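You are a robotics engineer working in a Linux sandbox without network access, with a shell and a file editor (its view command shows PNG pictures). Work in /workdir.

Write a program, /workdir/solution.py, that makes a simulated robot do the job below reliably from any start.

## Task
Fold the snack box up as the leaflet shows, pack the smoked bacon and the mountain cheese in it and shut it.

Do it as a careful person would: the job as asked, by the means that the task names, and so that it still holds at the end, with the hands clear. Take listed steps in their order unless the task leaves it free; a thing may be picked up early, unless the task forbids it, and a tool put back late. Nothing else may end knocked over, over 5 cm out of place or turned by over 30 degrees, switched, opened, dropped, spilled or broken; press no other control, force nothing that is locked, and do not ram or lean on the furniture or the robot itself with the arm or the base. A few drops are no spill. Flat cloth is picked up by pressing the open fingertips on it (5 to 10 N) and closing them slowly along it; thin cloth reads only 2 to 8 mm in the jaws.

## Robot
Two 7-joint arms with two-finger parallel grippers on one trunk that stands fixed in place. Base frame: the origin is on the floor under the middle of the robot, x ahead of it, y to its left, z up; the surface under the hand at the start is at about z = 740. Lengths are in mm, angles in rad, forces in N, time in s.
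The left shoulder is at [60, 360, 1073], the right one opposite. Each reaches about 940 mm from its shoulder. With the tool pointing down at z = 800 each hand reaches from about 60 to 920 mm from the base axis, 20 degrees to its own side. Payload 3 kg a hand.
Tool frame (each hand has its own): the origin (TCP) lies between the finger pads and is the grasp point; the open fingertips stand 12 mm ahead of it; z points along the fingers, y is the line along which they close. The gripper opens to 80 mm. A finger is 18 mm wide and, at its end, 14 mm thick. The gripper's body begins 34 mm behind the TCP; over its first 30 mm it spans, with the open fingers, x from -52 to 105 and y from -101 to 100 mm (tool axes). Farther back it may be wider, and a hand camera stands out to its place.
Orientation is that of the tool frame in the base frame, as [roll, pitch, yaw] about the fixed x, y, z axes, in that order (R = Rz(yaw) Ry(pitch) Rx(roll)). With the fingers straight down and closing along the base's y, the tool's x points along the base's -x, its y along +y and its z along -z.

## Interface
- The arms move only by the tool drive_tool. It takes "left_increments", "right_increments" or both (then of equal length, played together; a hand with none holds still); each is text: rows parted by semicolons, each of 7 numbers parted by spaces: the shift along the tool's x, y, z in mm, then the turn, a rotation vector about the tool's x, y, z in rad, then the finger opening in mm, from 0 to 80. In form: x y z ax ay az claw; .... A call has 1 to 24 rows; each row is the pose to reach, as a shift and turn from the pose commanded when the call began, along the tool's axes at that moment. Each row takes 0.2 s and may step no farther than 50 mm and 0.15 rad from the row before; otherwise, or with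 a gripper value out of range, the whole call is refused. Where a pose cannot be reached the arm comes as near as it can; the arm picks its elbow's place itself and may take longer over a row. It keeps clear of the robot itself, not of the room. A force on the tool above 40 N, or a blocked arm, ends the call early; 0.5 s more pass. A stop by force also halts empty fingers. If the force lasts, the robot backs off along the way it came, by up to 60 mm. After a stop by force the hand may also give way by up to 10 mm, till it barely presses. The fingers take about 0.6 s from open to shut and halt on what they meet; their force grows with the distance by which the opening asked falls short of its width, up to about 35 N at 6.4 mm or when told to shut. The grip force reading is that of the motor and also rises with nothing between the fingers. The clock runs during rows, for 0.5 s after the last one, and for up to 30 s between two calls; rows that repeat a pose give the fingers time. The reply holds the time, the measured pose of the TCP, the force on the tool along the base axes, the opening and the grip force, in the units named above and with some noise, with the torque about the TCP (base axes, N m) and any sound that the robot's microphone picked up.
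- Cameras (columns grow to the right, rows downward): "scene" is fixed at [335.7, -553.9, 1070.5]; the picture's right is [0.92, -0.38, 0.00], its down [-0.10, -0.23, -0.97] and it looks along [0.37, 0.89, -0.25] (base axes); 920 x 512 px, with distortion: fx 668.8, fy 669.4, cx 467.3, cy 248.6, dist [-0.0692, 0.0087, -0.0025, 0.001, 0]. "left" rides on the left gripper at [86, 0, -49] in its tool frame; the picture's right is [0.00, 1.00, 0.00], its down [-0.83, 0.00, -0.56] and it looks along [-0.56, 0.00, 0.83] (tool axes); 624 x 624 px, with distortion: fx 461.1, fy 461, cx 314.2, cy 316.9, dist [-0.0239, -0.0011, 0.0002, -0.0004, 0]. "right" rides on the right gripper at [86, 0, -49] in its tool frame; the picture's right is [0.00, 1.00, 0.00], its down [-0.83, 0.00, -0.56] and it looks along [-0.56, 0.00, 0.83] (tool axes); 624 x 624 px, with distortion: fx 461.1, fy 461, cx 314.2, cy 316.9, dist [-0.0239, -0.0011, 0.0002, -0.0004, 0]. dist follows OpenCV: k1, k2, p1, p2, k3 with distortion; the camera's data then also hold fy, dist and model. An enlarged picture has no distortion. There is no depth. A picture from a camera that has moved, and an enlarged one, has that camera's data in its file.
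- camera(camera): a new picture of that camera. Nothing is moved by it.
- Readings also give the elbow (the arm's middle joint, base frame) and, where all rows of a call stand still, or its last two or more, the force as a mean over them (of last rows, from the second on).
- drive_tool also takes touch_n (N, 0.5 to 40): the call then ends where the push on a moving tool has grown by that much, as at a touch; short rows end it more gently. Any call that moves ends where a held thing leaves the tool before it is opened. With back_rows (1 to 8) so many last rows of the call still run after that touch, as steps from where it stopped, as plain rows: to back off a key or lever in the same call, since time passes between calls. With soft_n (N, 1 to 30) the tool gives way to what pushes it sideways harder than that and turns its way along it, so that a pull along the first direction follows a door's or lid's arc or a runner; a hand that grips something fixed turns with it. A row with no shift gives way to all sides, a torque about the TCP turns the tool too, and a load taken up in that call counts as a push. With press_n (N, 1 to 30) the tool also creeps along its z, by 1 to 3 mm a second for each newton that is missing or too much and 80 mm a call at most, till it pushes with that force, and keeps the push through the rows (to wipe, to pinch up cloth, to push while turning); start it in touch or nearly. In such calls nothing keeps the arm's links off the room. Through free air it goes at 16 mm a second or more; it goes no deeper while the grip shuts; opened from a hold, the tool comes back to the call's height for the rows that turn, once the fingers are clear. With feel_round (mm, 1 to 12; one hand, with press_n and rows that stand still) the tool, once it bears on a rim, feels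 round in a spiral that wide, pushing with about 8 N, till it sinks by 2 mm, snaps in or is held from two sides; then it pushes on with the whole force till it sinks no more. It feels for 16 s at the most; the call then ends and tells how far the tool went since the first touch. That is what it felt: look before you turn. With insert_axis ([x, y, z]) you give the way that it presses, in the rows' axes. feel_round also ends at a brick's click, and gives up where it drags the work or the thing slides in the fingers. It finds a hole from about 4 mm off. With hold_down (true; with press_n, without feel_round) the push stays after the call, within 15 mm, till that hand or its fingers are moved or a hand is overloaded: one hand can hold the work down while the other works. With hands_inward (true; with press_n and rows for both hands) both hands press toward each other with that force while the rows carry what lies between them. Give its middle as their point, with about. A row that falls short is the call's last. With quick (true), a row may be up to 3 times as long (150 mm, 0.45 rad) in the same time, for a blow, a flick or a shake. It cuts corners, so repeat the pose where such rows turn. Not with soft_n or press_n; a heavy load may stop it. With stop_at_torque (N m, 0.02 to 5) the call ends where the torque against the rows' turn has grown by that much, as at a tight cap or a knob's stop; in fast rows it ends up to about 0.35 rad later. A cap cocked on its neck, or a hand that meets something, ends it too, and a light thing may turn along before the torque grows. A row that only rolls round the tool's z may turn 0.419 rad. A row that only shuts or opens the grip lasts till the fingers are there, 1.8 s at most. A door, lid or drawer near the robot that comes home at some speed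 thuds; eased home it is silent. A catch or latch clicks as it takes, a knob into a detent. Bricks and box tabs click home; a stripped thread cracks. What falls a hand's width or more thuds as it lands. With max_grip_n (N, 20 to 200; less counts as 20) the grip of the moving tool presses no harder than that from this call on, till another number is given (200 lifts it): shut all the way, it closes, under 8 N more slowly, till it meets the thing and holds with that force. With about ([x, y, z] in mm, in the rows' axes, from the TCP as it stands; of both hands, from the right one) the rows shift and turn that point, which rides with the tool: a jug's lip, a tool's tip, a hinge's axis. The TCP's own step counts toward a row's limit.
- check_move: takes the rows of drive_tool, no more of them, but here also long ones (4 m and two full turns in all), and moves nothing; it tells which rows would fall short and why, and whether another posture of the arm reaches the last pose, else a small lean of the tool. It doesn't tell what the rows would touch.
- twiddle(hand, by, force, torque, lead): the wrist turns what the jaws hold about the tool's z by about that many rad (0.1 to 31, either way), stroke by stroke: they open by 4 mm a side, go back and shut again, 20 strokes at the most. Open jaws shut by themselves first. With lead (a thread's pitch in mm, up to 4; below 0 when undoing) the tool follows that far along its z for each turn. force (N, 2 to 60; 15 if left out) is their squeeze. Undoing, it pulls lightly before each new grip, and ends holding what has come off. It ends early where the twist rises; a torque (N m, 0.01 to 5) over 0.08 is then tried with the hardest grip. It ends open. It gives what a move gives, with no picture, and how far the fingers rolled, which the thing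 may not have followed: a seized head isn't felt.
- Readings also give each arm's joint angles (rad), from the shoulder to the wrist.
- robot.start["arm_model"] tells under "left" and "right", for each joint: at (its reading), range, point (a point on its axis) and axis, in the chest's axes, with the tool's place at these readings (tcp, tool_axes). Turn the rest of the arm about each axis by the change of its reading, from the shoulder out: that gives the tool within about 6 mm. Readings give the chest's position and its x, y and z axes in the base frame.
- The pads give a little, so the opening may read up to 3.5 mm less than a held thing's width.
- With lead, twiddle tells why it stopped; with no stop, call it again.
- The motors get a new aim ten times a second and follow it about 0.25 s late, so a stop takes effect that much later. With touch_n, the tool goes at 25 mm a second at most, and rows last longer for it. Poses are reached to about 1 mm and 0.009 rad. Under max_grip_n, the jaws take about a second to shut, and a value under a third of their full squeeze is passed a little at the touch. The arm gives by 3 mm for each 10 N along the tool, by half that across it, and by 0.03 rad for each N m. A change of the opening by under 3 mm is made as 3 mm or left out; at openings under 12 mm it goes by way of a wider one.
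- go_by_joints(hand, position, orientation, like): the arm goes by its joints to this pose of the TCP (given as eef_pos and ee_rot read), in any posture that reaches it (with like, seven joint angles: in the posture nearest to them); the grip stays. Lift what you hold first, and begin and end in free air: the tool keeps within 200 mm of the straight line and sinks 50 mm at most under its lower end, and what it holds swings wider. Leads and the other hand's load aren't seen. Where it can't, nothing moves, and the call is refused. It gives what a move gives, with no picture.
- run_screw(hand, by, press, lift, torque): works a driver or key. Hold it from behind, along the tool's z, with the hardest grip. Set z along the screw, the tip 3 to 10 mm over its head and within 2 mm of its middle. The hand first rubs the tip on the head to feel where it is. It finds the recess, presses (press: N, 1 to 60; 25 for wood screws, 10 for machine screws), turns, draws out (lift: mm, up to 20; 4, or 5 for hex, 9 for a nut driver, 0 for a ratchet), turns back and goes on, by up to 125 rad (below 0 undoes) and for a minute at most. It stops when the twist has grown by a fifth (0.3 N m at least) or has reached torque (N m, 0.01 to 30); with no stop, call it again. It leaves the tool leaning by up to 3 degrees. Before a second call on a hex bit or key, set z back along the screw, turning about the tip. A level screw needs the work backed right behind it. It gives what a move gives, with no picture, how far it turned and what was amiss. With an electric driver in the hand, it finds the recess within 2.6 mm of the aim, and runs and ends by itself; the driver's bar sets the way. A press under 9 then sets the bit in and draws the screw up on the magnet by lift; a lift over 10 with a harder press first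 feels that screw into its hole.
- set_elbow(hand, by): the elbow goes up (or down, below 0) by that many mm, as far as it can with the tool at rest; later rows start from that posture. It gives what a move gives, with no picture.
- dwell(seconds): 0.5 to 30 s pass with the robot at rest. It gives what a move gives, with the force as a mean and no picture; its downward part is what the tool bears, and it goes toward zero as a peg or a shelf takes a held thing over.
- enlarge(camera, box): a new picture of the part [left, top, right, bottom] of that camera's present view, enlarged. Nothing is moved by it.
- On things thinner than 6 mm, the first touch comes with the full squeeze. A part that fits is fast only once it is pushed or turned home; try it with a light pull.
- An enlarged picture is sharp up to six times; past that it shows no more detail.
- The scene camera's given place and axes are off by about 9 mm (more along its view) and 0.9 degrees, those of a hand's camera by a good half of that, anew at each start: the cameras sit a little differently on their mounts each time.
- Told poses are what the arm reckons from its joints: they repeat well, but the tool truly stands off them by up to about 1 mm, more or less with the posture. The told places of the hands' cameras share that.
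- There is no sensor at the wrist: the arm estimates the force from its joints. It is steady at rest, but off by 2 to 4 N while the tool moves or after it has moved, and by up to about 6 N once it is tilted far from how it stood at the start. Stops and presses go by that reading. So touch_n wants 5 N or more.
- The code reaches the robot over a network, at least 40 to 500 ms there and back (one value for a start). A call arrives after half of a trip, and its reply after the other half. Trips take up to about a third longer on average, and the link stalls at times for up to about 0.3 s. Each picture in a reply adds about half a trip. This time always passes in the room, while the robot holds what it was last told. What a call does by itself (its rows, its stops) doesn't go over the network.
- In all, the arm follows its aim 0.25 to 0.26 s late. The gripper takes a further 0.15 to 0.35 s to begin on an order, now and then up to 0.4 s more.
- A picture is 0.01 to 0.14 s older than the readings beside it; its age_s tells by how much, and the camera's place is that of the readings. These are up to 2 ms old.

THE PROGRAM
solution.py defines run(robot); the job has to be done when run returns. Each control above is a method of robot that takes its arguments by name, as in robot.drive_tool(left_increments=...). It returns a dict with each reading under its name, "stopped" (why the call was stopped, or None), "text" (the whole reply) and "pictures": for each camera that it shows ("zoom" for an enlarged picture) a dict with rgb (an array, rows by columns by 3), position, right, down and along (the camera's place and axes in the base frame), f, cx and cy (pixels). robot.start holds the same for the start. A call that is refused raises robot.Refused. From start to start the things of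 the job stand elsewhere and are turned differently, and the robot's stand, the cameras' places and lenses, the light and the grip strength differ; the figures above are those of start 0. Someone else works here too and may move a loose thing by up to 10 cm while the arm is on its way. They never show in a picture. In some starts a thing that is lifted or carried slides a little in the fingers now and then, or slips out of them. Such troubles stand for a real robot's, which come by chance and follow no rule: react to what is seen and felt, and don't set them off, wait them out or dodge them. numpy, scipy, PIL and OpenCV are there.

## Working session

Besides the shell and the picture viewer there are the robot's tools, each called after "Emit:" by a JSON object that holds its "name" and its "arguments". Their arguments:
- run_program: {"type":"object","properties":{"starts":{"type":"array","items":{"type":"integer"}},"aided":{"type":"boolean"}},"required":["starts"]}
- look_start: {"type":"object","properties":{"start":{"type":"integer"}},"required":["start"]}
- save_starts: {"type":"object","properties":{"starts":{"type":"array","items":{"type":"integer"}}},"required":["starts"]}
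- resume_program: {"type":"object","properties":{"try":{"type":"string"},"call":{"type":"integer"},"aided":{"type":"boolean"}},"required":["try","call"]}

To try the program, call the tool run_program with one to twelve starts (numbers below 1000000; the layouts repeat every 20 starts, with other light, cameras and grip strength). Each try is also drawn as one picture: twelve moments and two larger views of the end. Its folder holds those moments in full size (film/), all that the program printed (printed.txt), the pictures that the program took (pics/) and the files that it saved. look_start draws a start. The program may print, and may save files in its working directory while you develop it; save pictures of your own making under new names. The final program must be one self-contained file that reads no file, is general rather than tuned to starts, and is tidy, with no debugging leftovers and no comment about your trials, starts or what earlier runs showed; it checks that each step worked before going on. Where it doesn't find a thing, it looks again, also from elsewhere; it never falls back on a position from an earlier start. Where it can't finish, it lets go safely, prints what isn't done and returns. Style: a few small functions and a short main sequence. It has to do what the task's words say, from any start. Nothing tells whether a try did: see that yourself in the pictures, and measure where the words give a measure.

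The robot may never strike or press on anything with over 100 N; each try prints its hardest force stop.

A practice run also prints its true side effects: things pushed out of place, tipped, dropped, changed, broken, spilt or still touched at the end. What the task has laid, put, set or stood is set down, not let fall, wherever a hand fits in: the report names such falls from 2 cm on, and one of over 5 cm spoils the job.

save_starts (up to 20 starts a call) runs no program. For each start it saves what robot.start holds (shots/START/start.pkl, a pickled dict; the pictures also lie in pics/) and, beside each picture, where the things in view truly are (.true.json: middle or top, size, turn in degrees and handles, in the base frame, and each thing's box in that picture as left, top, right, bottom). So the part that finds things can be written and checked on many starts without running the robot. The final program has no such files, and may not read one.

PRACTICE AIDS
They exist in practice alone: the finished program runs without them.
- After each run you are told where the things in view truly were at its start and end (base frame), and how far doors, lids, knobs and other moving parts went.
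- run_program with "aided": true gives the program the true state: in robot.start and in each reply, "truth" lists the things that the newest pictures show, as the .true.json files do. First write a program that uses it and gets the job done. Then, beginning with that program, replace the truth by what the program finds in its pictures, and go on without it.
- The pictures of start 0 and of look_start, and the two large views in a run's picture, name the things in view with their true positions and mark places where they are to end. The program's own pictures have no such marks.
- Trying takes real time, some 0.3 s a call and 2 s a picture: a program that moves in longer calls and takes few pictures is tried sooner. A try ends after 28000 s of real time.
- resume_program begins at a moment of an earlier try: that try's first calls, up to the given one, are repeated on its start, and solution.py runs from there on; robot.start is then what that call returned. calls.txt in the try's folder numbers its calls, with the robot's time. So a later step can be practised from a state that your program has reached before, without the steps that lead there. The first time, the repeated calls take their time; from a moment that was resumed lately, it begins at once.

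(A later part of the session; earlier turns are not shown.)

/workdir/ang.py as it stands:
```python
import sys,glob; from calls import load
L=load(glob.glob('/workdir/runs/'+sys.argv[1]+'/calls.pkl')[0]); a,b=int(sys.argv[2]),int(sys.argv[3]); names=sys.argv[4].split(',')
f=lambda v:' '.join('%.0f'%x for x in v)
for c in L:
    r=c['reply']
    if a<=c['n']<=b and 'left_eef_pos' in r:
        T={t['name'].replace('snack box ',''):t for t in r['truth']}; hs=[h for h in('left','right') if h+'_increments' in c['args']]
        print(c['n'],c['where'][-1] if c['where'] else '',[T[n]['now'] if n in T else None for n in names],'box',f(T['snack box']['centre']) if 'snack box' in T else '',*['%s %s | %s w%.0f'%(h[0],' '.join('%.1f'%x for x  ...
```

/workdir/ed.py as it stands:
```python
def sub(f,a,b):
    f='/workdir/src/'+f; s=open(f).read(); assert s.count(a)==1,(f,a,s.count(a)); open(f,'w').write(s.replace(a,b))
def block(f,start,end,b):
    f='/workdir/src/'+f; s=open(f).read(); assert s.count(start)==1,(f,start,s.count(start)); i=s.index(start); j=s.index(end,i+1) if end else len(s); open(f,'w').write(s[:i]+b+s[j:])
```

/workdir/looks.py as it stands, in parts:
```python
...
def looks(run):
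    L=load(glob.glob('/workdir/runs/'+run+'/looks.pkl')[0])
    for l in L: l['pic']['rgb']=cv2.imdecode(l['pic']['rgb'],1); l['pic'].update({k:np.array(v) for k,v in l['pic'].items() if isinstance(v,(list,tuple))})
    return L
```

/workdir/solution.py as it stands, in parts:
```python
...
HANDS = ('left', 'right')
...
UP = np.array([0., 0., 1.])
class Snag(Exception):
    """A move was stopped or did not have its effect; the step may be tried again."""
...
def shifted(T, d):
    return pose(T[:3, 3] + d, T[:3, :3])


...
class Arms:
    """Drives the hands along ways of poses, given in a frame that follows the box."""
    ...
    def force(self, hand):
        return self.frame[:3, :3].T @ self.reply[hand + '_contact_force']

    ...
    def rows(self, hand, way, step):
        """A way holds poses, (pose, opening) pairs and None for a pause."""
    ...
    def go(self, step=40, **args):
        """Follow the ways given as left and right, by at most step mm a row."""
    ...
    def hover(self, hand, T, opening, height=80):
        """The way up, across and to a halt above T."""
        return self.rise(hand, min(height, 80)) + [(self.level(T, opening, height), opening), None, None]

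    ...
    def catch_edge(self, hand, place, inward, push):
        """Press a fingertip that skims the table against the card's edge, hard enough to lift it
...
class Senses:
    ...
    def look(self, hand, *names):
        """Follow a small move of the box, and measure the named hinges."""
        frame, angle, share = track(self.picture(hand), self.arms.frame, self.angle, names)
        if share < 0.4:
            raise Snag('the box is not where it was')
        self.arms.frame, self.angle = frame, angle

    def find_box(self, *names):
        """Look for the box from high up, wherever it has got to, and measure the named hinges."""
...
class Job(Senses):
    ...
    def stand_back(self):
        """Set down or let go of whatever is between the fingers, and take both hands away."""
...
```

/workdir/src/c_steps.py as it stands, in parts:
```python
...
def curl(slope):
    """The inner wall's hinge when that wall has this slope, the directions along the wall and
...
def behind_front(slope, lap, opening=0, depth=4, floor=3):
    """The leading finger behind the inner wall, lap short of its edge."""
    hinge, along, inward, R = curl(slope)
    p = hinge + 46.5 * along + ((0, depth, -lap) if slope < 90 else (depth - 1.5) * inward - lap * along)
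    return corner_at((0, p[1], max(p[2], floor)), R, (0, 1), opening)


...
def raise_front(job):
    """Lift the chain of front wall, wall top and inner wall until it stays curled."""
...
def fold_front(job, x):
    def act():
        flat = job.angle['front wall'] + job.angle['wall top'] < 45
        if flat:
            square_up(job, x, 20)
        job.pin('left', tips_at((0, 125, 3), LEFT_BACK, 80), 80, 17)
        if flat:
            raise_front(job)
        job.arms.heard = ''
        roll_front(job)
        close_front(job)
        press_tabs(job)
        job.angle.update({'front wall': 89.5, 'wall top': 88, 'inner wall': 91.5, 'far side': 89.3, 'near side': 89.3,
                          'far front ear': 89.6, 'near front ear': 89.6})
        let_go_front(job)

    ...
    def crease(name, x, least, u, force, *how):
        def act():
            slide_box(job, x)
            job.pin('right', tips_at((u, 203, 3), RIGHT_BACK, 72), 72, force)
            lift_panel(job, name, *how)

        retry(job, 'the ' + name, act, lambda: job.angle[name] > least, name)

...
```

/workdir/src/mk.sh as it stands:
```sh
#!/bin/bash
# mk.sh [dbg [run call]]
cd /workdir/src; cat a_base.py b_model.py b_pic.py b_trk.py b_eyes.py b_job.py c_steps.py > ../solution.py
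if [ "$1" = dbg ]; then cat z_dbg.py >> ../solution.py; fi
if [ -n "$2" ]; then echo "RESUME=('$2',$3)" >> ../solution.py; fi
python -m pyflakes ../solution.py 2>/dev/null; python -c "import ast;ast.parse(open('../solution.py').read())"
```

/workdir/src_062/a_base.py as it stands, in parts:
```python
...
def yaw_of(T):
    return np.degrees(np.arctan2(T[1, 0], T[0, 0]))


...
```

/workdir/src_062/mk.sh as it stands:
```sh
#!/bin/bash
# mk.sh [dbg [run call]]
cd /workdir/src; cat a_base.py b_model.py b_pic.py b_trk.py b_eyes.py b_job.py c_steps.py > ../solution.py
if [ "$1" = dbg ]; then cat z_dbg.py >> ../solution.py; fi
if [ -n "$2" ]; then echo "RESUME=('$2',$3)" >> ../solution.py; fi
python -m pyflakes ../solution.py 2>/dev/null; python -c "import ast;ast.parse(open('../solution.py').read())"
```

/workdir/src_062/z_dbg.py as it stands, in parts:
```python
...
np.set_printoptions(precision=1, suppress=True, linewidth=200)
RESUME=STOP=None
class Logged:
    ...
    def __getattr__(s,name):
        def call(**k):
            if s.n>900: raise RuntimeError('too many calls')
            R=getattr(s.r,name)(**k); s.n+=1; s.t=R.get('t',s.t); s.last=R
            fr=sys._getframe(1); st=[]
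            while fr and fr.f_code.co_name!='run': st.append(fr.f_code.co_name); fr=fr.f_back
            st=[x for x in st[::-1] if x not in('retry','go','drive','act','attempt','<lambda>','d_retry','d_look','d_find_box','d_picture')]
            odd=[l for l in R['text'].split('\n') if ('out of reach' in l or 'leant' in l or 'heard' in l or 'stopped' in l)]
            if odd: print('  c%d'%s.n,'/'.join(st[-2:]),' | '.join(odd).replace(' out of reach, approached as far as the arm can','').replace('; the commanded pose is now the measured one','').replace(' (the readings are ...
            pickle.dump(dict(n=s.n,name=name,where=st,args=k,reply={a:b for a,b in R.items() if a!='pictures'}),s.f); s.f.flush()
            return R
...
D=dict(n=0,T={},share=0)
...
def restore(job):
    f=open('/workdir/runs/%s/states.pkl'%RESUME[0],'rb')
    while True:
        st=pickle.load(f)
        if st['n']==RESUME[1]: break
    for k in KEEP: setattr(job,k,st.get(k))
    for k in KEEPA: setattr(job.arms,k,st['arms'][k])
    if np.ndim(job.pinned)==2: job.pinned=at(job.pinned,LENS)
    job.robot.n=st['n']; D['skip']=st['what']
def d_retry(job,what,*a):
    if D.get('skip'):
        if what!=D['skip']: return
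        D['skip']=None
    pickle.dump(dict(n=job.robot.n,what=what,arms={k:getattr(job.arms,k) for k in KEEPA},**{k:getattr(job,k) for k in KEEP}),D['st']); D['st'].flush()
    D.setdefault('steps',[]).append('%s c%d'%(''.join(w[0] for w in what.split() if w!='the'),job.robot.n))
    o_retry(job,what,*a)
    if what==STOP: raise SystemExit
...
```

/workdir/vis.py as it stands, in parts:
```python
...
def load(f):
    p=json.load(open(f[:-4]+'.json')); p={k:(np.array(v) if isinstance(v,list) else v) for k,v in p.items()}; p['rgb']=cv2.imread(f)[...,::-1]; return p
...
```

```bash
cd /workdir && python ang.py 068_start19 143 163 'front wall,wall top,inner wall'; python ang.py 068_start15 166 180 'front wall,wall top,inner wall'; python ang.py 068_start17 138 152 'front wall,wall top,inner wall'
```

```text
143 release [0.0, -0.0, 0.0] box 496 226 742 l 502.4 358.7 853.1 | 1 -0 -0 w80 r 431.5 102.1 873.8 | 1 0 -1 w0
144 park [0.0, -0.0, 0.0] box 496 226 742 r 488.9 -33.2 882.2 | 0 1 -1 w0
145 hold [0.0, -0.0, 0.0] box 496 226 742 l 500.7 358.1 765.4 | 1 0 3 w80
146 hold [0.0, -0.0, 0.0] box 496 226 741 l 500.1 358.5 758.3 | 2 -4 16 w80
147 hold [0.0, -0.0, 0.0] box 496 226 741 l 500.1 358.5 758.3 | 1 -3 21 w80
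148 raise_front [0.0, -0.0, 0.0] box 496 226 741 r 488.3 8.9 871.7 | -0 1 -0 w0
150 catch_edge [0.0, -0.0, 0.0] box 496 226 741 r 488.8 7.8 761.6 | 2 -0 -0 w0
151 catch_edge [0.0, -0.0, 0.0] box 496 226 741 r 489.1 8.3 755.6 | 1 -1 -0 w0
152 catch_edge [0.0, -0.0, 0.0] box 496 226 741 r 489.5 7.8 752.3 | 1 -1 4 w0
153 catch_edge [0.0, -0.0, 0.0] box 496 227 741 r 490.7 17.1 752.7 | 1 -10 1 w0
154 catch_edge [0.0, -0.0, 0.0] box 496 228 741 r 490.6 17.8 753.0 | 2 -11 2 w0
155 raise_front [18.8, 16.8, 13.9] box 496 229 741 r 490.6 37.9 807.5 | -1 -7 0 w0
156 raise_front [2.6, 1.9, -0.5] box 496 229 741 r 488.6 8.5 755.6 | 0 -1 1 w0
157 raise_front [4.6, 51.6, 0.5] box 496 229 741 r 493.5 121.7 820.8 | 1 -0 -2 w0
158 raise_front [4.6, 51.6, 0.5] box 496 229 741 r 493.8 149.2 811.9 | 1 -2 -0 w0
159 raise_front [4.6, 51.6, 0.5] box 496 229 741 r 490.2 38.9 820.9 | 0 0 -1 w0
160 roll_front [4.6, 51.6, 0.5] box 496 229 741 r 489.5 12.8 816.4 | 1 0 0 w52
161 roll_front [-0.1, 115.1, 11.2] box 496 229 741 r 493.3 132.8 809.1 | -3 11 20 w49
162 roll_front [2.9, 133.2, 8.5] box 496 229 741 r 494.0 138.1 797.7 | -0 0 4 w48
163 roll_front [3.3, 141.7, 8.2] box 496 229 741 r 493.3 139.1 789.1 | 0 -2 3 w45
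166 raise_front [0.0, -0.0, 0.0] box 525 128 741 r 530.5 -86.9 872.3 | 0 -1 1 w0
168 catch_edge [0.0, -0.0, 0.0] box 525 128 741 r 531.1 -87.1 762.2 | 1 -0 1 w0
169 catch_edge [0.0, -0.0, 0.0] box 525 128 741 r 530.9 -87.4 756.5 | 2 -1 -0 w0
170 catch_edge [0.0, -0.0, 0.0] box 525 128 741 r 531.1 -86.9 752.5 | -4 -1 5 w0
171 catch_edge [0.0, -0.0, 0.0] box 526 130 741 r 531.8 -79.3 753.0 | -0 -12 1 w0
172 catch_edge [0.0, -0.0, 0.0] box 526 130 741 r 531.9 -79.2 753.0 | -0 -12 1 w0
173 raise_front [16.4, 23.8, 14.0] box 526 130 741 r 531.3 -57.1 808.6 | -1 -6 2 w0
174 raise_front [0.2, 5.6, -0.8] box 526 130 741 r 531.1 -87.0 756.5 | 1 -0 0 w0
175 raise_front [1.6, 51.9, 0.2] box 526 130 741 r 529.0 26.4 821.6 | 0 0 0 w0
176 raise_front [1.6, 51.9, 0.2] box 526 130 741 r 527.8 53.9 813.2 | 2 1 1 w0
177 raise_front [1.6, 51.9, 0.2] box 526 130 741 r 530.1 -57.0 821.8 | 0 -1 0 w0
178 roll_front [1.6, 51.9, 0.2] box 526 130 741 r 530.5 -83.1 816.4 | 0 -1 1 w52
179 roll_front [1.6, 51.9, 0.2] box 526 130 741 r 528.4 31.6 799.3 | 1 -0 1 w52
180 roll_front [1.0, 52.0, 0.3] box 526 130 741 r 528.2 43.6 797.9 | 0 -1 2 w48
138 raise_front [0.0, -0.0, 0.0] box 623 159 741 r 628.0 -58.0 872.4 | -1 0 1 w0
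140 catch_edge [0.0, -0.0, 0.0] box 623 159 741 r 627.0 -59.5 762.4 | 1 1 2 w0
141 catch_edge [0.0, -0.0, 0.0] box 623 159 741 r 627.4 -59.3 755.9 | -0 0 2 w0
142 catch_edge [0.0, -0.0, 0.0] box 623 159 741 r 627.5 -58.8 752.5 | -0 1 6 w0
143 catch_edge [0.0, -0.0, 0.0] box 623 160 741 r 628.0 -50.9 753.5 | -0 -9 2 w0
144 catch_edge [0.0, -0.0, 0.0] box 623 160 741 r 628.3 -49.9 753.2 | -0 -10 4 w0
145 raise_front [18.6, 18.6, 14.0] box 623 161 741 r 627.6 -29.0 808.5 | 0 -7 4 w0
146 raise_front [4.2, 4.9, 0.9] box 623 161 741 r 627.4 -59.5 756.3 | 0 -0 3 w0
147 raise_front [64.6, 59.9, 10.3] box 623 161 741 r 624.7 54.3 822.1 | -2 -0 3 w0
148 raise_front [89.9, 55.7, 6.8] box 623 161 741 r 623.9 82.2 816.1 | -2 -0 8 w0
149 raise_front [42.5, 30.8, 1.5] box 623 161 741 r 626.5 -29.4 822.1 | -0 0 2 w0
150 roll_front [42.5, 30.8, 1.5] box 623 161 741 r 627.2 -54.6 816.3 | 1 1 1 w52
151 roll_front [92.6, 52.6, 6.0] box 624 162 741 r 625.3 59.4 800.0 | 0 -1 3 w52
152 roll_front [91.0, 61.4, 11.4] box 624 162 741 r 624.5 72.3 800.2 | -1 1 6 w47
```

```bash
cd /workdir && cat >> src/z_dbg.py <<'E'
CHUNK={}; HALT=None
o_go=Arms.go
def d_go(s,step=40,**args):
    fr=sys._getframe(1); nm=fr.f_code.co_name
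    if nm=='attempt': nm=fr.f_back.f_code.co_name
    if nm==HALT: raise SystemExit
    if nm not in CHUNK: return o_go(s,step,**args)
    ways={h:s.rows(h,args.pop(h),step) for h in HANDS if h in args}; k=CHUNK[nm]
    for i in range(0,max(map(len,ways.values())),k): o_go(s,45,**{h:w[i:i+k] or w[-1:] for h,w in ways.items()},**args)
Arms.go=d_go
E
sed -i "s/'d_find_box','d_picture')\]/'d_find_box','d_picture','d_go')]/" src/z_dbg.py
src/mk.sh dbg 068_start19 142; echo "CHUNK={'raise_front':2}; HALT='roll_front'" >> solution.py
```

```text
(no output)
```

Emit:
{"name": "resume_program", "arguments": {"try": "068_start19", "call": 142, "aided": true}}

```text
start 19: the program ran to its end; ended at 436 s after 47 calls; force stops 0; side effects: snack box back is still touched; picture: runs/069_start19/film.png
truly, at the start (base frame, mm): snack box middle [507.0, 193.0, 741.0], turned 16.0 degrees; smoked bacon middle [673.0, -101.0, 757.0], turned -90.0 degrees; snack box inside top [507.0, 195.0, 743.0], turned 16.0 degrees; mountain cheese middle [581.0, -102.0, 757.0], turned -90.0 degrees; picnic board middle [627.0, -101.0, 744.0], turned -90.0 degrees; snack box back wall middle [475.0, 310.0, 741.0], turned to -0.0 degrees (shut 90.0, open 0.0); snack box right back ear middle [586.0, 340.0, 741.0], turned to 0.0 degrees (shut 90.0, open 0.0); snack box inner wall middle [554.0, 25.0, 741.0], turned to 0.0 degrees (shut 90.0, open 0.0); snack box lid middle [444.0, 421.0, 741.0], turned to 0.0 degrees (shut 90.0, open 0.0); snack box right lid wing middle [545.0, 452.0, 741.0], turned to 0.0 degrees (shut 90.0, open 0.0); snack box left back ear middle [364.0, 278.0, 741.0], turned to 0.0 degrees (shut 90.0, open 0.0); snack box wall top middle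 [547.0, 51.0, 741.0], turned to -0.0 degrees (shut 90.0, open 0.0); snack box right side middle [619.0, 224.0, 741.0], turned to 0.0 degrees (shut 90.0, open 0.0); snack box left lid wing middle [341.0, 396.0, 741.0], turned to 0.0 degrees (shut 90.0, open 0.0); snack box front wall middle [540.0, 77.0, 741.0], turned to -0.0 degrees (shut 90.0, open 0.0); snack box left front ear middle [429.0, 44.0, 741.0], turned to -0.0 degrees (shut 90.0, open 0.0)
truly, at the end (base frame, mm): snack box middle [496.0, 229.0, 741.0], turned -2.0 degrees; smoked bacon middle [673.0, -101.0, 757.0], turned -90.0 degrees; snack box inside top [496.0, 231.0, 743.0], turned -2.0 degrees; mountain cheese middle [581.0, -102.0, 757.0], turned -90.0 degrees; snack box back wall middle [499.0, 350.0, 741.0], turned to -0.0 degrees (shut 90.0, open 0.0); snack box inner wall middle [492.0, 90.0, 803.0], turned to 1.5 degrees (shut 90.0, open 0.0); snack box wall top middle [492.0, 96.0, 776.0], turned to 35.8 degrees (shut 90.0, open 0.0); snack box left back ear middle [430.0, 327.0, 769.0], turned to 84.3 degrees (shut 90.0, open 0.0); snack box right back ear middle [568.0, 323.0, 770.0], turned to 84.3 degrees (shut 90.0, open 0.0); snack box front wall middle [492.0, 114.0, 757.0], turned to 40.7 degrees (shut 90.0, open 0.0); snack box lid middle [502.0, 465.0, 742.0], turned to 0.0 degrees (shut 90.0, open 0.0); snack box left front ear middle [427.0, 135.0, 769.0], turned to 84.8 degrees (shut 90.0, open 0.0); snack box right front ear middle [561.0, 131.0, 771.0], turned to 83.7 degrees (shut 90.0, open 0.0); snack box left lid wing middle [397.0, 472.0, 742.0], turned to 0.1 degrees (shut 90.0, open 0.0); snack box right lid wing middle [608.0, 466.0, 742.0], turned to 0.1 degrees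 (shut 90.0, open 0.0); snack box left side middle [401.0, 232.0, 765.0], turned to 81.8 degrees (shut 90.0, open 0.0)
truly, parts that move: snack box back wall turns from 90 (shut) to 0 (open) degrees: -0 at the start, -0 to 1 on the way, -0 at the end; snack box right back ear turns from 90 (shut) to 0 (open) degrees: 0 at the start, -10.9 to 145.6 on the way, 84.3 at the end; snack box inner wall turns from 90 (shut) to 0 (open) degrees: 0 at the start, 0 to 14.1 on the way, 1.5 at the end; snack box lid turns from 90 (shut) to 0 (open) degrees: 0 at the start, 0 to 0 on the way, 0 at the end; snack box right lid wing turns from 90 (shut) to 0 (open) degrees: 0 at the start, 0 to 0.1 on the way, 0.1 at the end; snack box left back ear turns from 90 (shut) to 0 (open) degrees: 0 at the start, -24.3 to 144.4 on the way, 84.3 at the end; snack box wall top turns from 90 (shut) to 0 (open) degrees: -0 at the start, -0 to 65.2 on the way, 35.8 at the end; snack box right side turns from 90 (shut) to 0 (open) degrees: 0 at the start, 0 to 139.8 on the way, 78.4 at the end
steps: fw c142
```

```bash
cd /workdir && python ang.py 069_start19 154 190 'front wall,wall top,inner wall'
```

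```text
154 catch_edge [0.0, -0.0, 0.0] box 496 226 741 r 488.9 8.5 752.5 | 0 -1 5 w0
155 catch_edge [0.0, -0.0, 0.0] box 496 228 741 r 490.0 17.5 752.6 | 1 -10 2 w0
156 catch_edge [0.0, -0.0, 0.0] box 496 229 741 r 490.5 19.3 752.8 | 0 -11 3 w0
157 raise_front [1.7, 0.9, 0.6] box 496 229 741 r 490.0 19.3 757.0 | 1 -9 -0 w0
158 raise_front [4.4, 3.1, 2.6] box 496 229 741 r 490.0 20.2 765.1 | 0 -8 -1 w0
159 raise_front [6.1, 5.9, 5.3] box 496 229 741 r 489.9 21.8 772.8 | 2 -8 -1 w0
160 raise_front [8.3, 8.2, 7.4] box 496 229 741 r 490.1 24.1 780.1 | 0 -9 -0 w0
161 raise_front [11.2, 10.7, 9.8] box 496 229 741 r 490.0 27.2 788.7 | -1 -9 0 w0
162 raise_front [13.3, 13.4, 12.3] box 496 229 741 r 490.4 31.0 795.6 | -1 -7 0 w0
163 raise_front [17.0, 15.3, 13.9] box 496 229 741 r 490.4 35.9 803.7 | -1 -8 -0 w0
164 raise_front [18.7, 16.8, 13.9] box 496 229 741 r 490.4 38.4 807.3 | -1 -8 -0 w0
165 raise_front [14.7, 10.7, 7.4] box 496 229 743 r 489.9 28.9 798.2 | 1 -2 0 w0
166 raise_front [4.3, 3.5, 1.0] box 496 229 741 r 488.9 19.7 789.6 | 1 0 1 w0
167 raise_front [4.3, 3.5, 1.0] box 496 229 741 r 489.5 8.2 781.2 | 2 -0 -0 w0
168 raise_front [4.3, 3.5, 1.0] box 496 229 741 r 489.3 8.5 768.5 | 1 -1 -1 w0
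169 raise_front [4.3, 3.5, 1.0] box 496 229 741 r 488.7 8.7 755.0 | 2 1 -1 w0
170 raise_front [4.3, 3.5, 1.0] box 496 229 741 r 489.9 19.5 755.7 | 1 -2 -1 w0
171 raise_front [8.9, 5.2, 2.1] box 496 229 742 r 489.6 21.4 769.0 | 1 -3 -2 w0
172 raise_front [14.0, 9.5, 6.0] box 496 229 742 r 489.8 27.0 782.1 | 2 -4 -2 w0
173 raise_front [18.0, 14.7, 10.8] box 496 229 741 r 490.1 34.9 794.4 | 1 -8 1 w0
174 raise_front [21.8, 21.1, 14.1] box 496 229 741 r 490.3 45.0 805.6 | -0 -8 1 w0
175 raise_front [23.0, 35.1, 14.1] box 496 229 741 r 490.7 57.1 813.0 | 2 -4 -0 w0
176 raise_front [25.2, 46.6, 13.9] box 496 229 741 r 491.1 69.0 817.7 | 1 -3 0 w0
177 raise_front [31.4, 52.4, 13.4] box 496 229 741 r 491.4 80.0 821.0 | -1 -5 1 w0
178 raise_front [38.4, 58.2, 12.9] box 496 229 741 r 491.6 91.5 822.4 | 0 -4 0 w0
179 raise_front [48.0, 62.4, 11.7] box 496 229 741 r 491.9 105.1 822.7 | -0 -4 2 w0
180 raise_front [54.4, 63.8, 10.9] box 496 229 741 r 492.5 113.2 822.1 | -1 -4 2 w0
181 raise_front [61.2, 64.2, 9.7] box 496 229 741 r 492.8 121.6 821.2 | 0 -4 1 w0
182 raise_front [68.1, 65.2, 9.3] box 496 229 741 r 492.9 130.7 818.3 | 0 -2 2 w0
183 raise_front [75.9, 64.5, 8.5] box 496 229 741 r 493.8 139.7 816.6 | 3 -4 4 w0
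184 raise_front [85.7, 63.5, 6.9] box 496 229 741 r 493.9 149.5 815.1 | -1 -2 9 w0
185 raise_front [64.9, 65.1, 8.7] box 496 229 741 r 493.3 126.2 819.7 | 2 -0 2 w0
186 raise_front [50.8, 61.6, 7.7] box 496 229 741 r 492.6 104.5 822.9 | 1 0 2 w0
187 raise_front [50.4, 42.8, 3.0] box 496 229 741 r 492.1 88.5 821.3 | -1 0 -1 w0
188 raise_front [40.7, 35.8, 1.5] box 496 229 741 r 491.2 63.8 821.0 | 1 -0 -0 w0
189 raise_front [40.7, 35.8, 1.5] box 496 229 741 r 489.8 39.0 821.5 | 0 -1 -1 w0
```

```bash
cd /workdir && grep -n "^def curl" -A52 src_062/c_steps.py | cut -c1-170
```

```text
161:def curl(wall, top, slope):
162-    """The inner wall's hinge, and the directions along that wall and out of its outer face."""
163-    hinge = vec(0, -96.5 - 48.1 * cos(wall) - 6.9 * cos(wall + top), 1.5 + 48.1 * sin(wall) + 6.9 * sin(wall + top))
164-    return hinge, vec(0, -cos(slope), sin(slope)), vec(0, -sin(slope), -cos(slope))
165-
166-
167-def behind_front(wall, lap, opening=0, off=0, floor=3):
168-    """The leading finger behind the inner wall, as the chain curls with the front wall's angle."""
169-    top = np.interp(wall, (0, 8, 20, 45, 92), (0, 10, 17, 24, 32))
170-    slope = wall + 1.9 * top
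171-    hinge, along, normal = curl(wall, top, slope)
172-    R = rolled(-np.interp(slope, (50, 110), (0, 25)))
173-    depth = np.interp(wall, (0, 20), (7, 4)) - off
174-    if slope > 90 or opening:
175-        p = hinge + (46.5 - lap) * along + (1.5 - depth) * normal
176-    else:
177-        p = hinge + 46.5 * along + (0, depth, -lap)
178-        p[2] = max(floor, p[2])
179-    return corner_at(p, R, (0, 1), opening)
180-
181-
182-def astride(slope, r, slack):
183-    """One finger r along the inner wall at that slope, the other just outside the front wall."""
184-    R = rolled(-np.interp(slope, (200, 245), (25, 0)))
185-    hinge, along, normal = curl(np.interp(slope, (195, 225), (85, 90)), np.interp(slope, (150, 200), (62, 90)), slope)
186-    inner, across = hinge + r * along - 1.5 * normal, R[:, 1]
187-    opening = (inner[1] + 98 + slack) / across[1]
188-    return pose(inner - across * opening / 2 - R[:, 2] * 12, R), opening
189-
190-
191-def raise_front(job):
192-    """Lift the chain of front wall, wall top and inner wall until it stays curled."""
193-    arms = job.arms
194-    start = behind_front(0, 1.5, off=13, floor=0)
195-    arms.go(right=arms.hover('right', start, 0, 120))
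196-    if job.angle['front wall'] == 0:
197-        job.look('right')
198-    squeeze, z = arms.catch_edge('right', lambda squeeze, z: shifted(start, (0, 6 + squeeze, z)), (0, 1, 0), 11)
199-    arms.go(right=[behind_front(a, 2.5 - min(z, 0), off=(7 - squeeze) * (1 - a / 30), floor=z)
200-                   for a in np.arange(1, 21, 1.5)])
201-    arms.go(right=[shifted(start, UP * 30), shifted(start, UP * 4)], step=8)
202-    arms.go(right=[behind_front(a, 12) for a in (*range(4, 31, 2), *range(33, 61, 3), *range(64, 93, 4))], step=8)
203-    arms.go(right=[behind_front(a, 12) for a in (80, 65, 50, 35)] + [behind_front(30, 12, off=15)], step=15)
204-    job.angle.update({'front wall': 38, 'wall top': 30, 'inner wall': 12})
205-
206-
207-def roll_front(job):
208-    """Roll the inner wall over the ears.  At the end the finger draws it upward, or its tabs would jam on the base."""
209-    arms = job.arms
210-    arms.go(right=arms.hop('right', behind_front(30, 12, 52, off=15), 52), step=25)
211-    arms.go(right=[behind_front(a, 10, 52) for a in range(32, 87, 6)], step=8)
212-    for slope, r in ((165, 24), (180, 24), (195, 26), (210, 30), (225, 35), (238, 40), (250, 36), (260, 32)):
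213-        arms.attempt(right=[astride(slope, r, 7), None], step=4)
```

```bash
cd /workdir && python - <<'E'
from ed import *
block('c_steps.py','def raise_front','def roll_front','''def raise_front(job):
    """Lift the chain of front wall, wall top and inner wall until it stays curled.  If only the
    wall top's crease has given, the push has to be lower down to break in the front wall's too."""
    arms, start = job.arms, behind_front(0, 1.5, depth=-6, floor=0)
    lap = np.interp(job.angle['wall top'] - job.angle['front wall'], (10, 45, 80), (11, 36, 44))
    arms.go(right=arms.hover('right', start, 0, 120))
    job.look('right')
    squeeze, z = arms.catch_edge('right', lambda squeeze, z: shifted(start, (0, 6 + squeeze, z)), (0, 1, 0), 11)
    arms.go(right=[behind_front(a, 2.5, 0, np.interp(a, (0, 75), (squeeze, 2.5)), z) for a in np.arange(3, 53, 3.5)])
    arms.go(right=[behind_front(a, 2.5, 0, 3) for a in range(45, 9, -7)] + [shifted(start, UP * 4)], step=8)
    arms.go(right=[behind_front(a, lap - np.interp(a, (70, 100), (4, 0))) for a in range(12, 151, 6)], step=8)
    push = arms.force('right')
    arms.go(right=[behind_front(a, lap) for a in (135, 120, 105)] + [shifted(behind_front(105, lap), (0, -50, 0))], step=15)
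    if (push - arms.force('right')) @ curl(150)[2] < 3.2:
        raise Snag('the finger lost the wall')
    job.angle.update({'front wall': 37, 'wall top': 35, 'inner wall': 2})


''')
sub('c_steps.py',"flat = job.angle['front wall'] + job.angle['wall top'] < 45","flat = job.angle['front wall'] < 22")
sub('z_dbg.py',"""    while True:
        st=pickle.load(f)
        if st['n']==RESUME[1]: break
""","""    st=None
    while True:
        try: s1=pickle.load(f)
        except EOFError: break
        if s1['n']>RESUME[1]: break
        if st is None or s1['n']>st['n']: st=s1
    if st['n']<RESUME[1]:
        D['mid']=True; st['n']=RESUME[1]
        for k in ('aim','opening','reply'): st['arms'][k]=getattr(job.arms,k)
""")
sub('z_dbg.py',"""        D['skip']=None
""","""        D['skip']=None
        if D.get('mid'): job.angle.update(MID); job.stand_back(); job.find_box(*a[2:])
""")
sub('z_dbg.py',"RESUME=STOP=None","RESUME=STOP=None; MID={}")
E
cat ed.py; src/mk.sh dbg; cat >> solution.py <<'E'
Q=open('/workdir/queue.txt').read().strip().split('\n'); exec(Q[0]); open('/workdir/queue.txt','w').write('\n'.join(Q[1:])); print(Q[0])
E
cat > queue.txt <<'E'
RESUME=('068_start19',142); HALT='roll_front'
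RESUME=('068_start15',160); HALT='roll_front'
RESUME=('068_start15',177); STOP='the front wall'
RESUME=('068_start19',195); STOP='the front wall'
E
```

```text
def sub(f,a,b):
    f='/workdir/src/'+f; s=open(f).read(); assert s.count(a)==1,(f,a,s.count(a)); open(f,'w').write(s.replace(a,b))
def block(f,start,end,b):
    f='/workdir/src/'+f; s=open(f).read(); assert s.count(start)==1,(f,start,s.count(start)); i=s.index(start); j=s.index(end,i+1) if end else len(s); open(f,'w').write(s[:i]+b+s[j:])
```

Emit:
{"name": "resume_program", "arguments": {"try": "068_start19", "call": 142, "aided": true}}

```text
start 19: the program ran to its end; ended at 505 s after 49 calls; force stops 0; side effects: snack box back is still touched; picture: runs/070_start19/film.png
truly, at the start (base frame, mm): snack box middle [507.0, 193.0, 741.0], turned 16.0 degrees; smoked bacon middle [673.0, -101.0, 757.0], turned -90.0 degrees; snack box inside top [507.0, 195.0, 743.0], turned 16.0 degrees; mountain cheese middle [581.0, -102.0, 757.0], turned -90.0 degrees; picnic board middle [627.0, -101.0, 744.0], turned -90.0 degrees; snack box back wall middle [475.0, 310.0, 741.0], turned to -0.0 degrees (shut 90.0, open 0.0); snack box right back ear middle [586.0, 340.0, 741.0], turned to 0.0 degrees (shut 90.0, open 0.0); snack box inner wall middle [554.0, 25.0, 741.0], turned to 0.0 degrees (shut 90.0, open 0.0); snack box lid middle [444.0, 421.0, 741.0], turned to 0.0 degrees (shut 90.0, open 0.0); snack box right lid wing middle [545.0, 452.0, 741.0], turned to 0.0 degrees (shut 90.0, open 0.0); snack box left back ear middle [364.0, 278.0, 741.0], turned to 0.0 degrees (shut 90.0, open 0.0); snack box wall top middle [547.0, 51.0, 741.0], turned to -0.0 degrees (shut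 90.0, open 0.0); snack box right side middle [619.0, 224.0, 741.0], turned to 0.0 degrees (shut 90.0, open 0.0); snack box left lid wing middle [341.0, 396.0, 741.0], turned to 0.0 degrees (shut 90.0, open 0.0); snack box front wall middle [540.0, 77.0, 741.0], turned to -0.0 degrees (shut 90.0, open 0.0); snack box left front ear middle [429.0, 44.0, 741.0], turned to -0.0 degrees (shut 90.0, open 0.0)
truly, at the end (base frame, mm): snack box middle [495.0, 229.0, 741.0], turned -1.0 degrees; smoked bacon middle [673.0, -101.0, 757.0], turned -90.0 degrees; snack box inside top [495.0, 230.0, 743.0], turned -1.0 degrees; mountain cheese middle [581.0, -102.0, 757.0], turned -90.0 degrees; snack box back wall middle [498.0, 350.0, 741.0], turned to -0.0 degrees (shut 90.0, open 0.0); snack box left back ear middle [428.0, 326.0, 770.0], turned to 84.3 degrees (shut 90.0, open 0.0); snack box right back ear middle [567.0, 323.0, 770.0], turned to 84.3 degrees (shut 90.0, open 0.0); snack box lid middle [500.0, 465.0, 741.0], turned to 0.0 degrees (shut 90.0, open 0.0); snack box right lid wing middle [606.0, 466.0, 742.0], turned to 0.1 degrees (shut 90.0, open 0.0); snack box left lid wing middle [395.0, 471.0, 742.0], turned to 0.1 degrees (shut 90.0, open 0.0); snack box inner wall middle [492.0, 101.0, 805.0], turned to 1.0 degrees (shut 90.0, open 0.0); snack box right side middle [591.0, 227.0, 765.0], turned to 78.5 degrees (shut 90.0, open 0.0); snack box left side middle [399.0, 231.0, 765.0], turned to 80.6 degrees (shut 90.0, open 0.0); snack box wall top middle [492.0, 98.0, 778.0], turned to 52.1 degrees (shut 90.0, open 0.0); snack box front wall middle [492.0, 115.0, 758.0], turned to 44.1 degrees (shut 90.0, open 0.0); picnic board middle [627.0, -102.0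, 744.0], turned -90.0 degrees
truly, parts that move: snack box back wall turns from 90 (shut) to 0 (open) degrees: -0 at the start, -0 to 0.4 on the way, -0 at the end; snack box right back ear turns from 90 (shut) to 0 (open) degrees: 0 at the start, 0 to 84.4 on the way, 84.3 at the end; snack box inner wall turns from 90 (shut) to 0 (open) degrees: 0 at the start, 0 to 13.9 on the way, 1 at the end; snack box lid turns from 90 (shut) to 0 (open) degrees: 0 at the start, 0 to 0.1 on the way, 0 at the end; snack box right lid wing turns from 90 (shut) to 0 (open) degrees: 0 at the start, 0 to 0.1 on the way, 0.1 at the end; snack box left back ear turns from 90 (shut) to 0 (open) degrees: 0 at the start, 0 to 84.4 on the way, 84.3 at the end; snack box wall top turns from 90 (shut) to 0 (open) degrees: -0 at the start, -0 to 60.9 on the way, 52.1 at the end; snack box right side turns from 90 (shut) to 0 (open) degrees: 0 at the start, 0 to 78.5 on the way, 78.5 at the end
RESUME=('068_start19',142); HALT='roll_front'
the front wall: the finger lost the wall
426 c165 #1 find 0.55 fw=0(5) wt=56(52)
445 c171 #2 r 0.50 ERR [ 4.4  2.  -0.3]
the front wall: the finger lost the wall
488 c187 #3 find 0.67 fw=40(44) wt=59(52)
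steps: fw c142
```

```bash
cd /workdir && python ang.py 070_start19 153 181 'front wall,wall top,inner wall' | grep -v "park\|stand_back\|hold\|release"
```

```text
153 catch_edge [0.0, -0.0, 0.0] box 496 228 741 r 490.5 17.6 752.3 | -0 -12 2 w0
154 catch_edge [0.0, -0.0, 0.0] box 496 228 741 r 490.5 17.6 752.3 | 1 -10 1 w0
155 raise_front [18.6, 17.6, 13.9] box 496 228 741 r 490.7 37.2 807.1 | -1 -7 -0 w0
156 raise_front [3.2, 3.7, 0.4] box 496 228 741 r 489.6 8.7 755.4 | -0 -0 -0 w0
157 raise_front [5.2, 51.7, 0.5] box 496 228 741 r 493.9 121.9 820.3 | 0 -2 -0 w0
158 raise_front [5.2, 51.7, 0.5] box 496 228 741 r 494.4 149.0 811.2 | 1 -2 -0 w0
159 raise_front [5.2, 51.7, 0.5] box 496 228 741 r 490.0 38.5 820.8 | 1 1 -0 w0
164 view [5.2, 51.6, 0.5] box 495 228 742 l 451.8 277.7 1012.4 | -1 -0 1 w80
170 raise_front [5.2, 51.6, 0.5] box 495 228 741 r 492.7 9.3 871.6 | 1 -2 -0 w0
172 catch_edge [5.2, 51.6, 0.5] box 495 228 741 r 493.6 11.6 761.7 | 1 1 -1 w0
173 catch_edge [4.8, 51.4, 0.5] box 495 228 741 r 493.6 11.8 756.3 | 1 1 -1 w0
174 catch_edge [3.0, 48.5, 0.5] box 495 228 741 r 493.5 11.5 752.3 | -2 -2 4 w0
175 catch_edge [3.1, 48.3, 0.5] box 495 228 741 r 494.5 24.3 752.4 | 1 -2 -2 w0
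176 catch_edge [0.5, 57.1, 1.1] box 495 228 741 r 494.9 30.1 753.3 | 2 -2 -0 w0
177 raise_front [7.7, 54.3, 1.1] box 495 228 742 r 494.9 45.3 807.0 | 0 -1 -3 w0
178 raise_front [5.4, 48.2, 0.9] box 495 228 741 r 493.4 11.4 755.7 | 0 2 0 w0
179 raise_front [87.0, 60.9, 1.5] box 495 229 741 r 497.4 120.9 800.1 | -2 -5 3 w0
180 raise_front [93.6, 56.8, 0.9] box 495 229 741 r 497.6 126.7 799.8 | -3 -8 5 w0
181 raise_front [44.1, 52.1, 1.0] box 496 229 741 r 495.2 35.0 794.9 | -0 0 -1 w0
```

```bash
cd /workdir && cat > dev/exp1.py <<'E'
def raise_front(job):
    arms=job.arms
    way=[behind_front(a, 11 - np.interp(a, (70, 100), (4, 0))) for a in range(12, 151, 6)]
    arms.go(right=way[:K], step=8)
    for i in range(K,K+8): arms.go(right=way[i:i+1], step=8)
    raise SystemExit
def find_things(job):
    restore(job); f=open('/workdir/runs/070_start19/looks.pkl','rb'); L=[pickle.load(f) for _ in range(2)]
    job.arms.frame=L[1]['prior'][0]; print(job.arms.frame[:2,3],yaw_of(job.arms.frame)); job.arms.opening['right']=0
    raise_front(job)
E
cat > queue.txt <<'E'
RESUME=('070_start19',156); K=12; exec(open('/workdir/dev/exp1.py').read())
E
```

```text
(no output)
```

Emit:
{"name": "resume_program", "arguments": {"try": "070_start19", "call": 156, "aided": true}}

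```text
start 19: the program ran to its end; ended at 414 s after 9 calls; force stops 0; side effects: snack box inner is still touched; snack box back is still touched; picture: runs/071_start19/film.png
truly, at the start (base frame, mm): snack box middle [507.0, 193.0, 741.0], turned 16.0 degrees; smoked bacon middle [673.0, -101.0, 757.0], turned -90.0 degrees; snack box inside top [507.0, 195.0, 743.0], turned 16.0 degrees; mountain cheese middle [581.0, -102.0, 757.0], turned -90.0 degrees; picnic board middle [627.0, -101.0, 744.0], turned -90.0 degrees; snack box back wall middle [475.0, 310.0, 741.0], turned to -0.0 degrees (shut 90.0, open 0.0); snack box right back ear middle [586.0, 340.0, 741.0], turned to 0.0 degrees (shut 90.0, open 0.0); snack box inner wall middle [554.0, 25.0, 741.0], turned to 0.0 degrees (shut 90.0, open 0.0); snack box lid middle [444.0, 421.0, 741.0], turned to 0.0 degrees (shut 90.0, open 0.0); snack box right lid wing middle [545.0, 452.0, 741.0], turned to 0.0 degrees (shut 90.0, open 0.0); snack box left back ear middle [364.0, 278.0, 741.0], turned to 0.0 degrees (shut 90.0, open 0.0); snack box wall top middle [547.0, 51.0, 741.0], turned to -0.0 degrees (shut 90.0, open 0.0); snack box right side middle [619.0, 224.0, 741.0], turned to 0.0 degrees (shut 90.0, open 0.0); snack box left lid wing middle [341.0, 396.0, 741.0], turned to 0.0 degrees (shut 90.0, open 0.0); snack box front wall middle [540.0, 77.0, 741.0], turned to -0.0 degrees (shut 90.0, open 0.0); snack box left front ear middle [429.0, 44.0, 741.0], turned to -0.0 degrees (shut 90.0, open 0.0)
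truly, at the end (base frame, mm): snack box middle [496.0, 228.0, 744.0], turned -1.0 degrees; smoked bacon middle [673.0, -101.0, 757.0], turned -90.0 degrees; snack box inside top [496.0, 230.0, 745.0], turned -1.0 degrees; mountain cheese middle [581.0, -102.0, 757.0], turned -90.0 degrees; snack box back wall middle [499.0, 349.0, 741.0], turned to 1.3 degrees (shut 90.0, open 0.0); snack box inner wall middle [493.0, 117.0, 802.0], turned to 10.0 degrees (shut 90.0, open 0.0); snack box wall top middle [493.0, 99.0, 782.0], turned to 80.5 degrees (shut 90.0, open 0.0); snack box front wall middle [493.0, 114.0, 763.0], turned to 42.2 degrees (shut 90.0, open 0.0); snack box left back ear middle [430.0, 327.0, 769.0], turned to 84.4 degrees (shut 90.0, open 0.0); snack box right back ear middle [569.0, 323.0, 771.0], turned to 84.4 degrees (shut 90.0, open 0.0); snack box left front ear middle [428.0, 135.0, 774.0], turned to 84.7 degrees (shut 90.0, open 0.0); snack box lid middle [502.0, 465.0, 742.0], turned to 0.0 degrees (shut 90.0, open 0.0); snack box left lid wing middle [396.0, 470.0, 742.0], turned to 0.1 degrees (shut 90.0, open 0.0); snack box left side middle [401.0, 231.0, 768.0], turned to 81.5 degrees (shut 90.0, open 0.0); snack box right side middle [593.0, 227.0, 767.0], turned to 77.6 degrees (shut 90.0, open 0.0); snack box lid flap middle [505.0, 575.0, 742.0], turned to 0.0 degrees (shut 90.0, open 0.0)
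truly, parts that move: snack box back wall turns from 90 (shut) to 0 (open) degrees: -0 at the start, -0 to 1.3 on the way, 1.3 at the end; snack box right back ear turns from 90 (shut) to 0 (open) degrees: 0 at the start, 0 to 84.4 on the way, 84.4 at the end; snack box inner wall turns from 90 (shut) to 0 (open) degrees: 0 at the start, 0 to 14.3 on the way, 10 at the end; snack box lid turns from 90 (shut) to 0 (open) degrees: 0 at the start, 0 to 0 on the way, 0 at the end; snack box right lid wing turns from 90 (shut) to 0 (open) degrees: 0 at the start, 0 to 0 on the way, 0 at the end; snack box left back ear turns from 90 (shut) to 0 (open) degrees: 0 at the start, 0 to 84.4 on the way, 84.4 at the end; snack box wall top turns from 90 (shut) to 0 (open) degrees: -0 at the start, -0 to 80.5 on the way, 80.5 at the end; snack box right side turns from 90 (shut) to 0 (open) degrees: 0 at the start, 0 to 77.6 on the way, 77.6 at the end
RESUME=('070_start19',156); K=12; exec(open('/workdir/dev/exp1.py').read())
[497.3 226.5] -1.9142868109739724
steps:
```

```bash
cd /workdir && python ang.py 071_start19 153 181 'front wall,wall top,inner wall'; sed -n 155,160p runs/070_start19/calls.txt | cut -c1-150
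```

```text
157 raise_front [19.8, 47.2, 14.3] box 496 228 741 r 491.8 62.9 818.8 | 1 -4 -1 w0
158 raise_front [20.6, 53.5, 14.0] box 496 228 741 r 491.7 68.8 820.2 | -2 -4 -1 w0
159 raise_front [22.0, 58.1, 13.2] box 496 228 742 r 492.1 73.5 820.9 | -1 -4 -3 w0
160 raise_front [24.2, 62.6, 13.1] box 496 228 742 r 492.4 78.9 821.4 | -1 -4 -2 w0
161 raise_front [25.7, 67.6, 12.8] box 496 228 742 r 492.6 84.8 821.6 | 0 -4 -1 w0
162 raise_front [28.1, 72.5, 12.3] box 496 228 743 r 492.8 91.5 823.3 | -1 -5 -1 w0
163 raise_front [30.7, 76.3, 11.8] box 496 228 743 r 492.8 97.1 822.8 | 2 -4 1 w0
164 raise_front [35.3, 79.4, 11.2] box 496 228 744 r 493.0 104.7 822.5 | 0 -4 -0 w0
165 raise_front [42.1, 80.5, 10.0] box 496 228 744 r 493.4 112.8 822.4 | 0 -4 -1 w0
155 399.5 s drive_tool
156 402.6 s drive_tool
157 408.2 s drive_tool
158 410.2 s drive_tool
159 413.0 s drive_tool
160 414.5 s drive_tool
```

```bash
cd /workdir && python - <<'E'
from ed import *
block('c_steps.py','def raise_front','def roll_front','''def raise_front(job):
    """Lift the chain of front wall, wall top and inner wall until it stays curled.  Once the inner
    wall stands, the finger dips down it: only a low push is sure to break in the front wall's crease."""
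    arms, start = job.arms, behind_front(0, 1.5, depth=-6, floor=0)
    lap = np.interp(job.angle['wall top'], (10, 45, 80), (11, 36, 44))
    arms.go(right=arms.hover('right', start, 0, 120))
    job.look('right')
    squeeze, z = arms.catch_edge('right', lambda squeeze, z: shifted(start, (0, 6 + squeeze, z)), (0, 1, 0), 11)
    arms.go(right=[behind_front(a, 2.5, 0, np.interp(a, (0, 75), (squeeze, 2.5)), z) for a in np.arange(3, 53, 3.5)])
    arms.go(right=[behind_front(a, 2.5, 0, 3) for a in range(45, 9, -7)] + [shifted(start, UP * 4)], step=8)
    arms.go(right=[behind_front(a, np.interp(a, (60, 78, 90), (lap, 46, 32))) for a in range(12, 145, 6)], step=8)
    push = arms.force('right')
    arms.go(right=[behind_front(a, 32) for a in (130, 115, 100)] + [shifted(behind_front(100, 32), (0, -40, 0))], step=15)
    if np.linalg.norm((push - arms.force('right'))[1:]) < 3:
        raise Snag('the finger lost the wall')
    job.angle.update({'front wall': 40, 'wall top': 45, 'inner wall': 2})


''')
E
cat > q.sh <<'E'
#!/bin/bash
# q.sh line... : debug build whose runs pop their settings from queue.txt
cd /workdir; src/mk.sh dbg; printf '%s\n' "$@" > queue.txt
echo "Q=open('/workdir/queue.txt').read().strip().split('\n'); exec(Q[0]); open('/workdir/queue.txt','w').write('\n'.join(Q[1:])); print(Q[0])" >> solution.py
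E
chmod +x q.sh; ./q.sh "RESUME=('068_start19',142); STOP='the front wall'; CHUNK={'raise_front':6}" "RESUME=('068_start19',142); STOP='the front wall'" "RESUME=('068_start15',160); STOP='the front wall'"
```

```text
(no output)
```

Emit:
{"name": "resume_program", "arguments": {"try": "068_start19", "call": 142, "aided": true}}

```text
start 19: the program ran to its end; ended at 714 s after 138 calls; force stops 0; side effects: none; picture: runs/072_start19/film.png
truly, at the start (base frame, mm): snack box middle [507.0, 193.0, 741.0], turned 16.0 degrees; smoked bacon middle [673.0, -101.0, 757.0], turned -90.0 degrees; snack box inside top [507.0, 195.0, 743.0], turned 16.0 degrees; mountain cheese middle [581.0, -102.0, 757.0], turned -90.0 degrees; picnic board middle [627.0, -101.0, 744.0], turned -90.0 degrees; snack box back wall middle [475.0, 310.0, 741.0], turned to -0.0 degrees (shut 90.0, open 0.0); snack box right back ear middle [586.0, 340.0, 741.0], turned to 0.0 degrees (shut 90.0, open 0.0); snack box inner wall middle [554.0, 25.0, 741.0], turned to 0.0 degrees (shut 90.0, open 0.0); snack box lid middle [444.0, 421.0, 741.0], turned to 0.0 degrees (shut 90.0, open 0.0); snack box right lid wing middle [545.0, 452.0, 741.0], turned to 0.0 degrees (shut 90.0, open 0.0); snack box left back ear middle [364.0, 278.0, 741.0], turned to 0.0 degrees (shut 90.0, open 0.0); snack box wall top middle [547.0, 51.0, 741.0], turned to -0.0 degrees (shut 90.0, open 0.0); snack box right side middle [619.0, 224.0, 741.0], turned to 0.0 degrees (shut 90.0, open 0.0); snack box left lid wing middle [341.0, 396.0, 741.0], turned to 0.0 degrees (shut 90.0, open 0.0); snack box front wall middle [540.0, 77.0, 741.0], turned to -0.0 degrees (shut 90.0, open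 0.0); snack box left front ear middle [429.0, 44.0, 741.0], turned to -0.0 degrees (shut 90.0, open 0.0)
truly, at the end (base frame, mm): snack box middle [493.0, 229.0, 742.0], turned -1.0 degrees; smoked bacon middle [673.0, -101.0, 757.0], turned -90.0 degrees; snack box inside top [493.0, 230.0, 743.0], turned -1.0 degrees; mountain cheese middle [581.0, -102.0, 757.0], turned -90.0 degrees; snack box lid flap middle [501.0, 576.0, 742.0], turned to 0.0 degrees (shut 90.0, open 0.0); snack box inner wall middle [489.0, 91.0, 774.0], turned to 7.0 degrees (shut 90.0, open 0.0); snack box wall top middle [489.0, 85.0, 748.0], turned to 94.0 degrees (shut 90.0, open 0.0); snack box front wall middle [490.0, 108.0, 743.0], turned to 3.2 degrees (shut 90.0, open 0.0); picnic board middle [627.0, -102.0, 744.0], turned -90.0 degrees; snack box right front ear middle [559.0, 131.0, 771.0], turned to 83.6 degrees (shut 90.0, open 0.0); snack box left front ear middle [424.0, 134.0, 770.0], turned to 84.7 degrees (shut 90.0, open 0.0); snack box lid middle [498.0, 465.0, 741.0], turned to 0.0 degrees (shut 90.0, open 0.0); snack box right lid wing middle [604.0, 466.0, 742.0], turned to 0.1 degrees (shut 90.0, open 0.0); snack box left lid wing middle [393.0, 471.0, 742.0], turned to 0.1 degrees (shut 90.0, open 0.0); snack box left side middle [397.0, 231.0, 765.0], turned to 80.2 degrees (shut 90.0, open 0.0); snack box right side middle [590.0, 226.0, 765.0], turned to 76.9 degrees (shut 90.0, open 0.0)
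truly, parts that move: snack box back wall turns from 90 (shut) to 0 (open) degrees: -0 at the start, -0 to 2.2 on the way, -0 at the end; snack box right back ear turns from 90 (shut) to 0 (open) degrees: 0 at the start, 0 to 84.4 on the way, 84.3 at the end; snack box inner wall turns from 90 (shut) to 0 (open) degrees: 0 at the start, 0 to 18.5 on the way, 7 at the end; snack box lid turns from 90 (shut) to 0 (open) degrees: 0 at the start, 0 to 0.1 on the way, 0 at the end; snack box right lid wing turns from 90 (shut) to 0 (open) degrees: 0 at the start, 0 to 0.1 on the way, 0.1 at the end; snack box left back ear turns from 90 (shut) to 0 (open) degrees: 0 at the start, 0 to 84.4 on the way, 84.3 at the end; snack box wall top turns from 90 (shut) to 0 (open) degrees: -0 at the start, -0 to 157.8 on the way, 94 at the end; snack box right side turns from 90 (shut) to 0 (open) degrees: 0 at the start, 0 to 77.6 on the way, 76.9 at the end
RESUME=('068_start19',142); STOP='the front wall'; CHUNK={'raise_front':6}
the front wall: the double wall does not close
497 c202 #1 find 0.66 fw=4(5) wt=100(94)
the front wall: the right finger did not land on the table
537 c217 #3 find 0.64 fw=4(3) wt=99(94)
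the front wall: the right finger did not land on the table
579 c232 #5 find 0.65 fw=4(3) wt=99(94)
the front wall: the right finger did not land on the table
620 c247 #7 find 0.66 fw=4(3) wt=99(94)
the front wall: the right finger did not land on the table
662 c262 #9 find 0.65 fw=4(3) wt=99(94)
the front wall: the right finger did not land on the table
702 c277 #11 find 0.65 fw=4(3) wt=99(94)
Not done: the front wall, and all that follows it.
steps: fw c142
```

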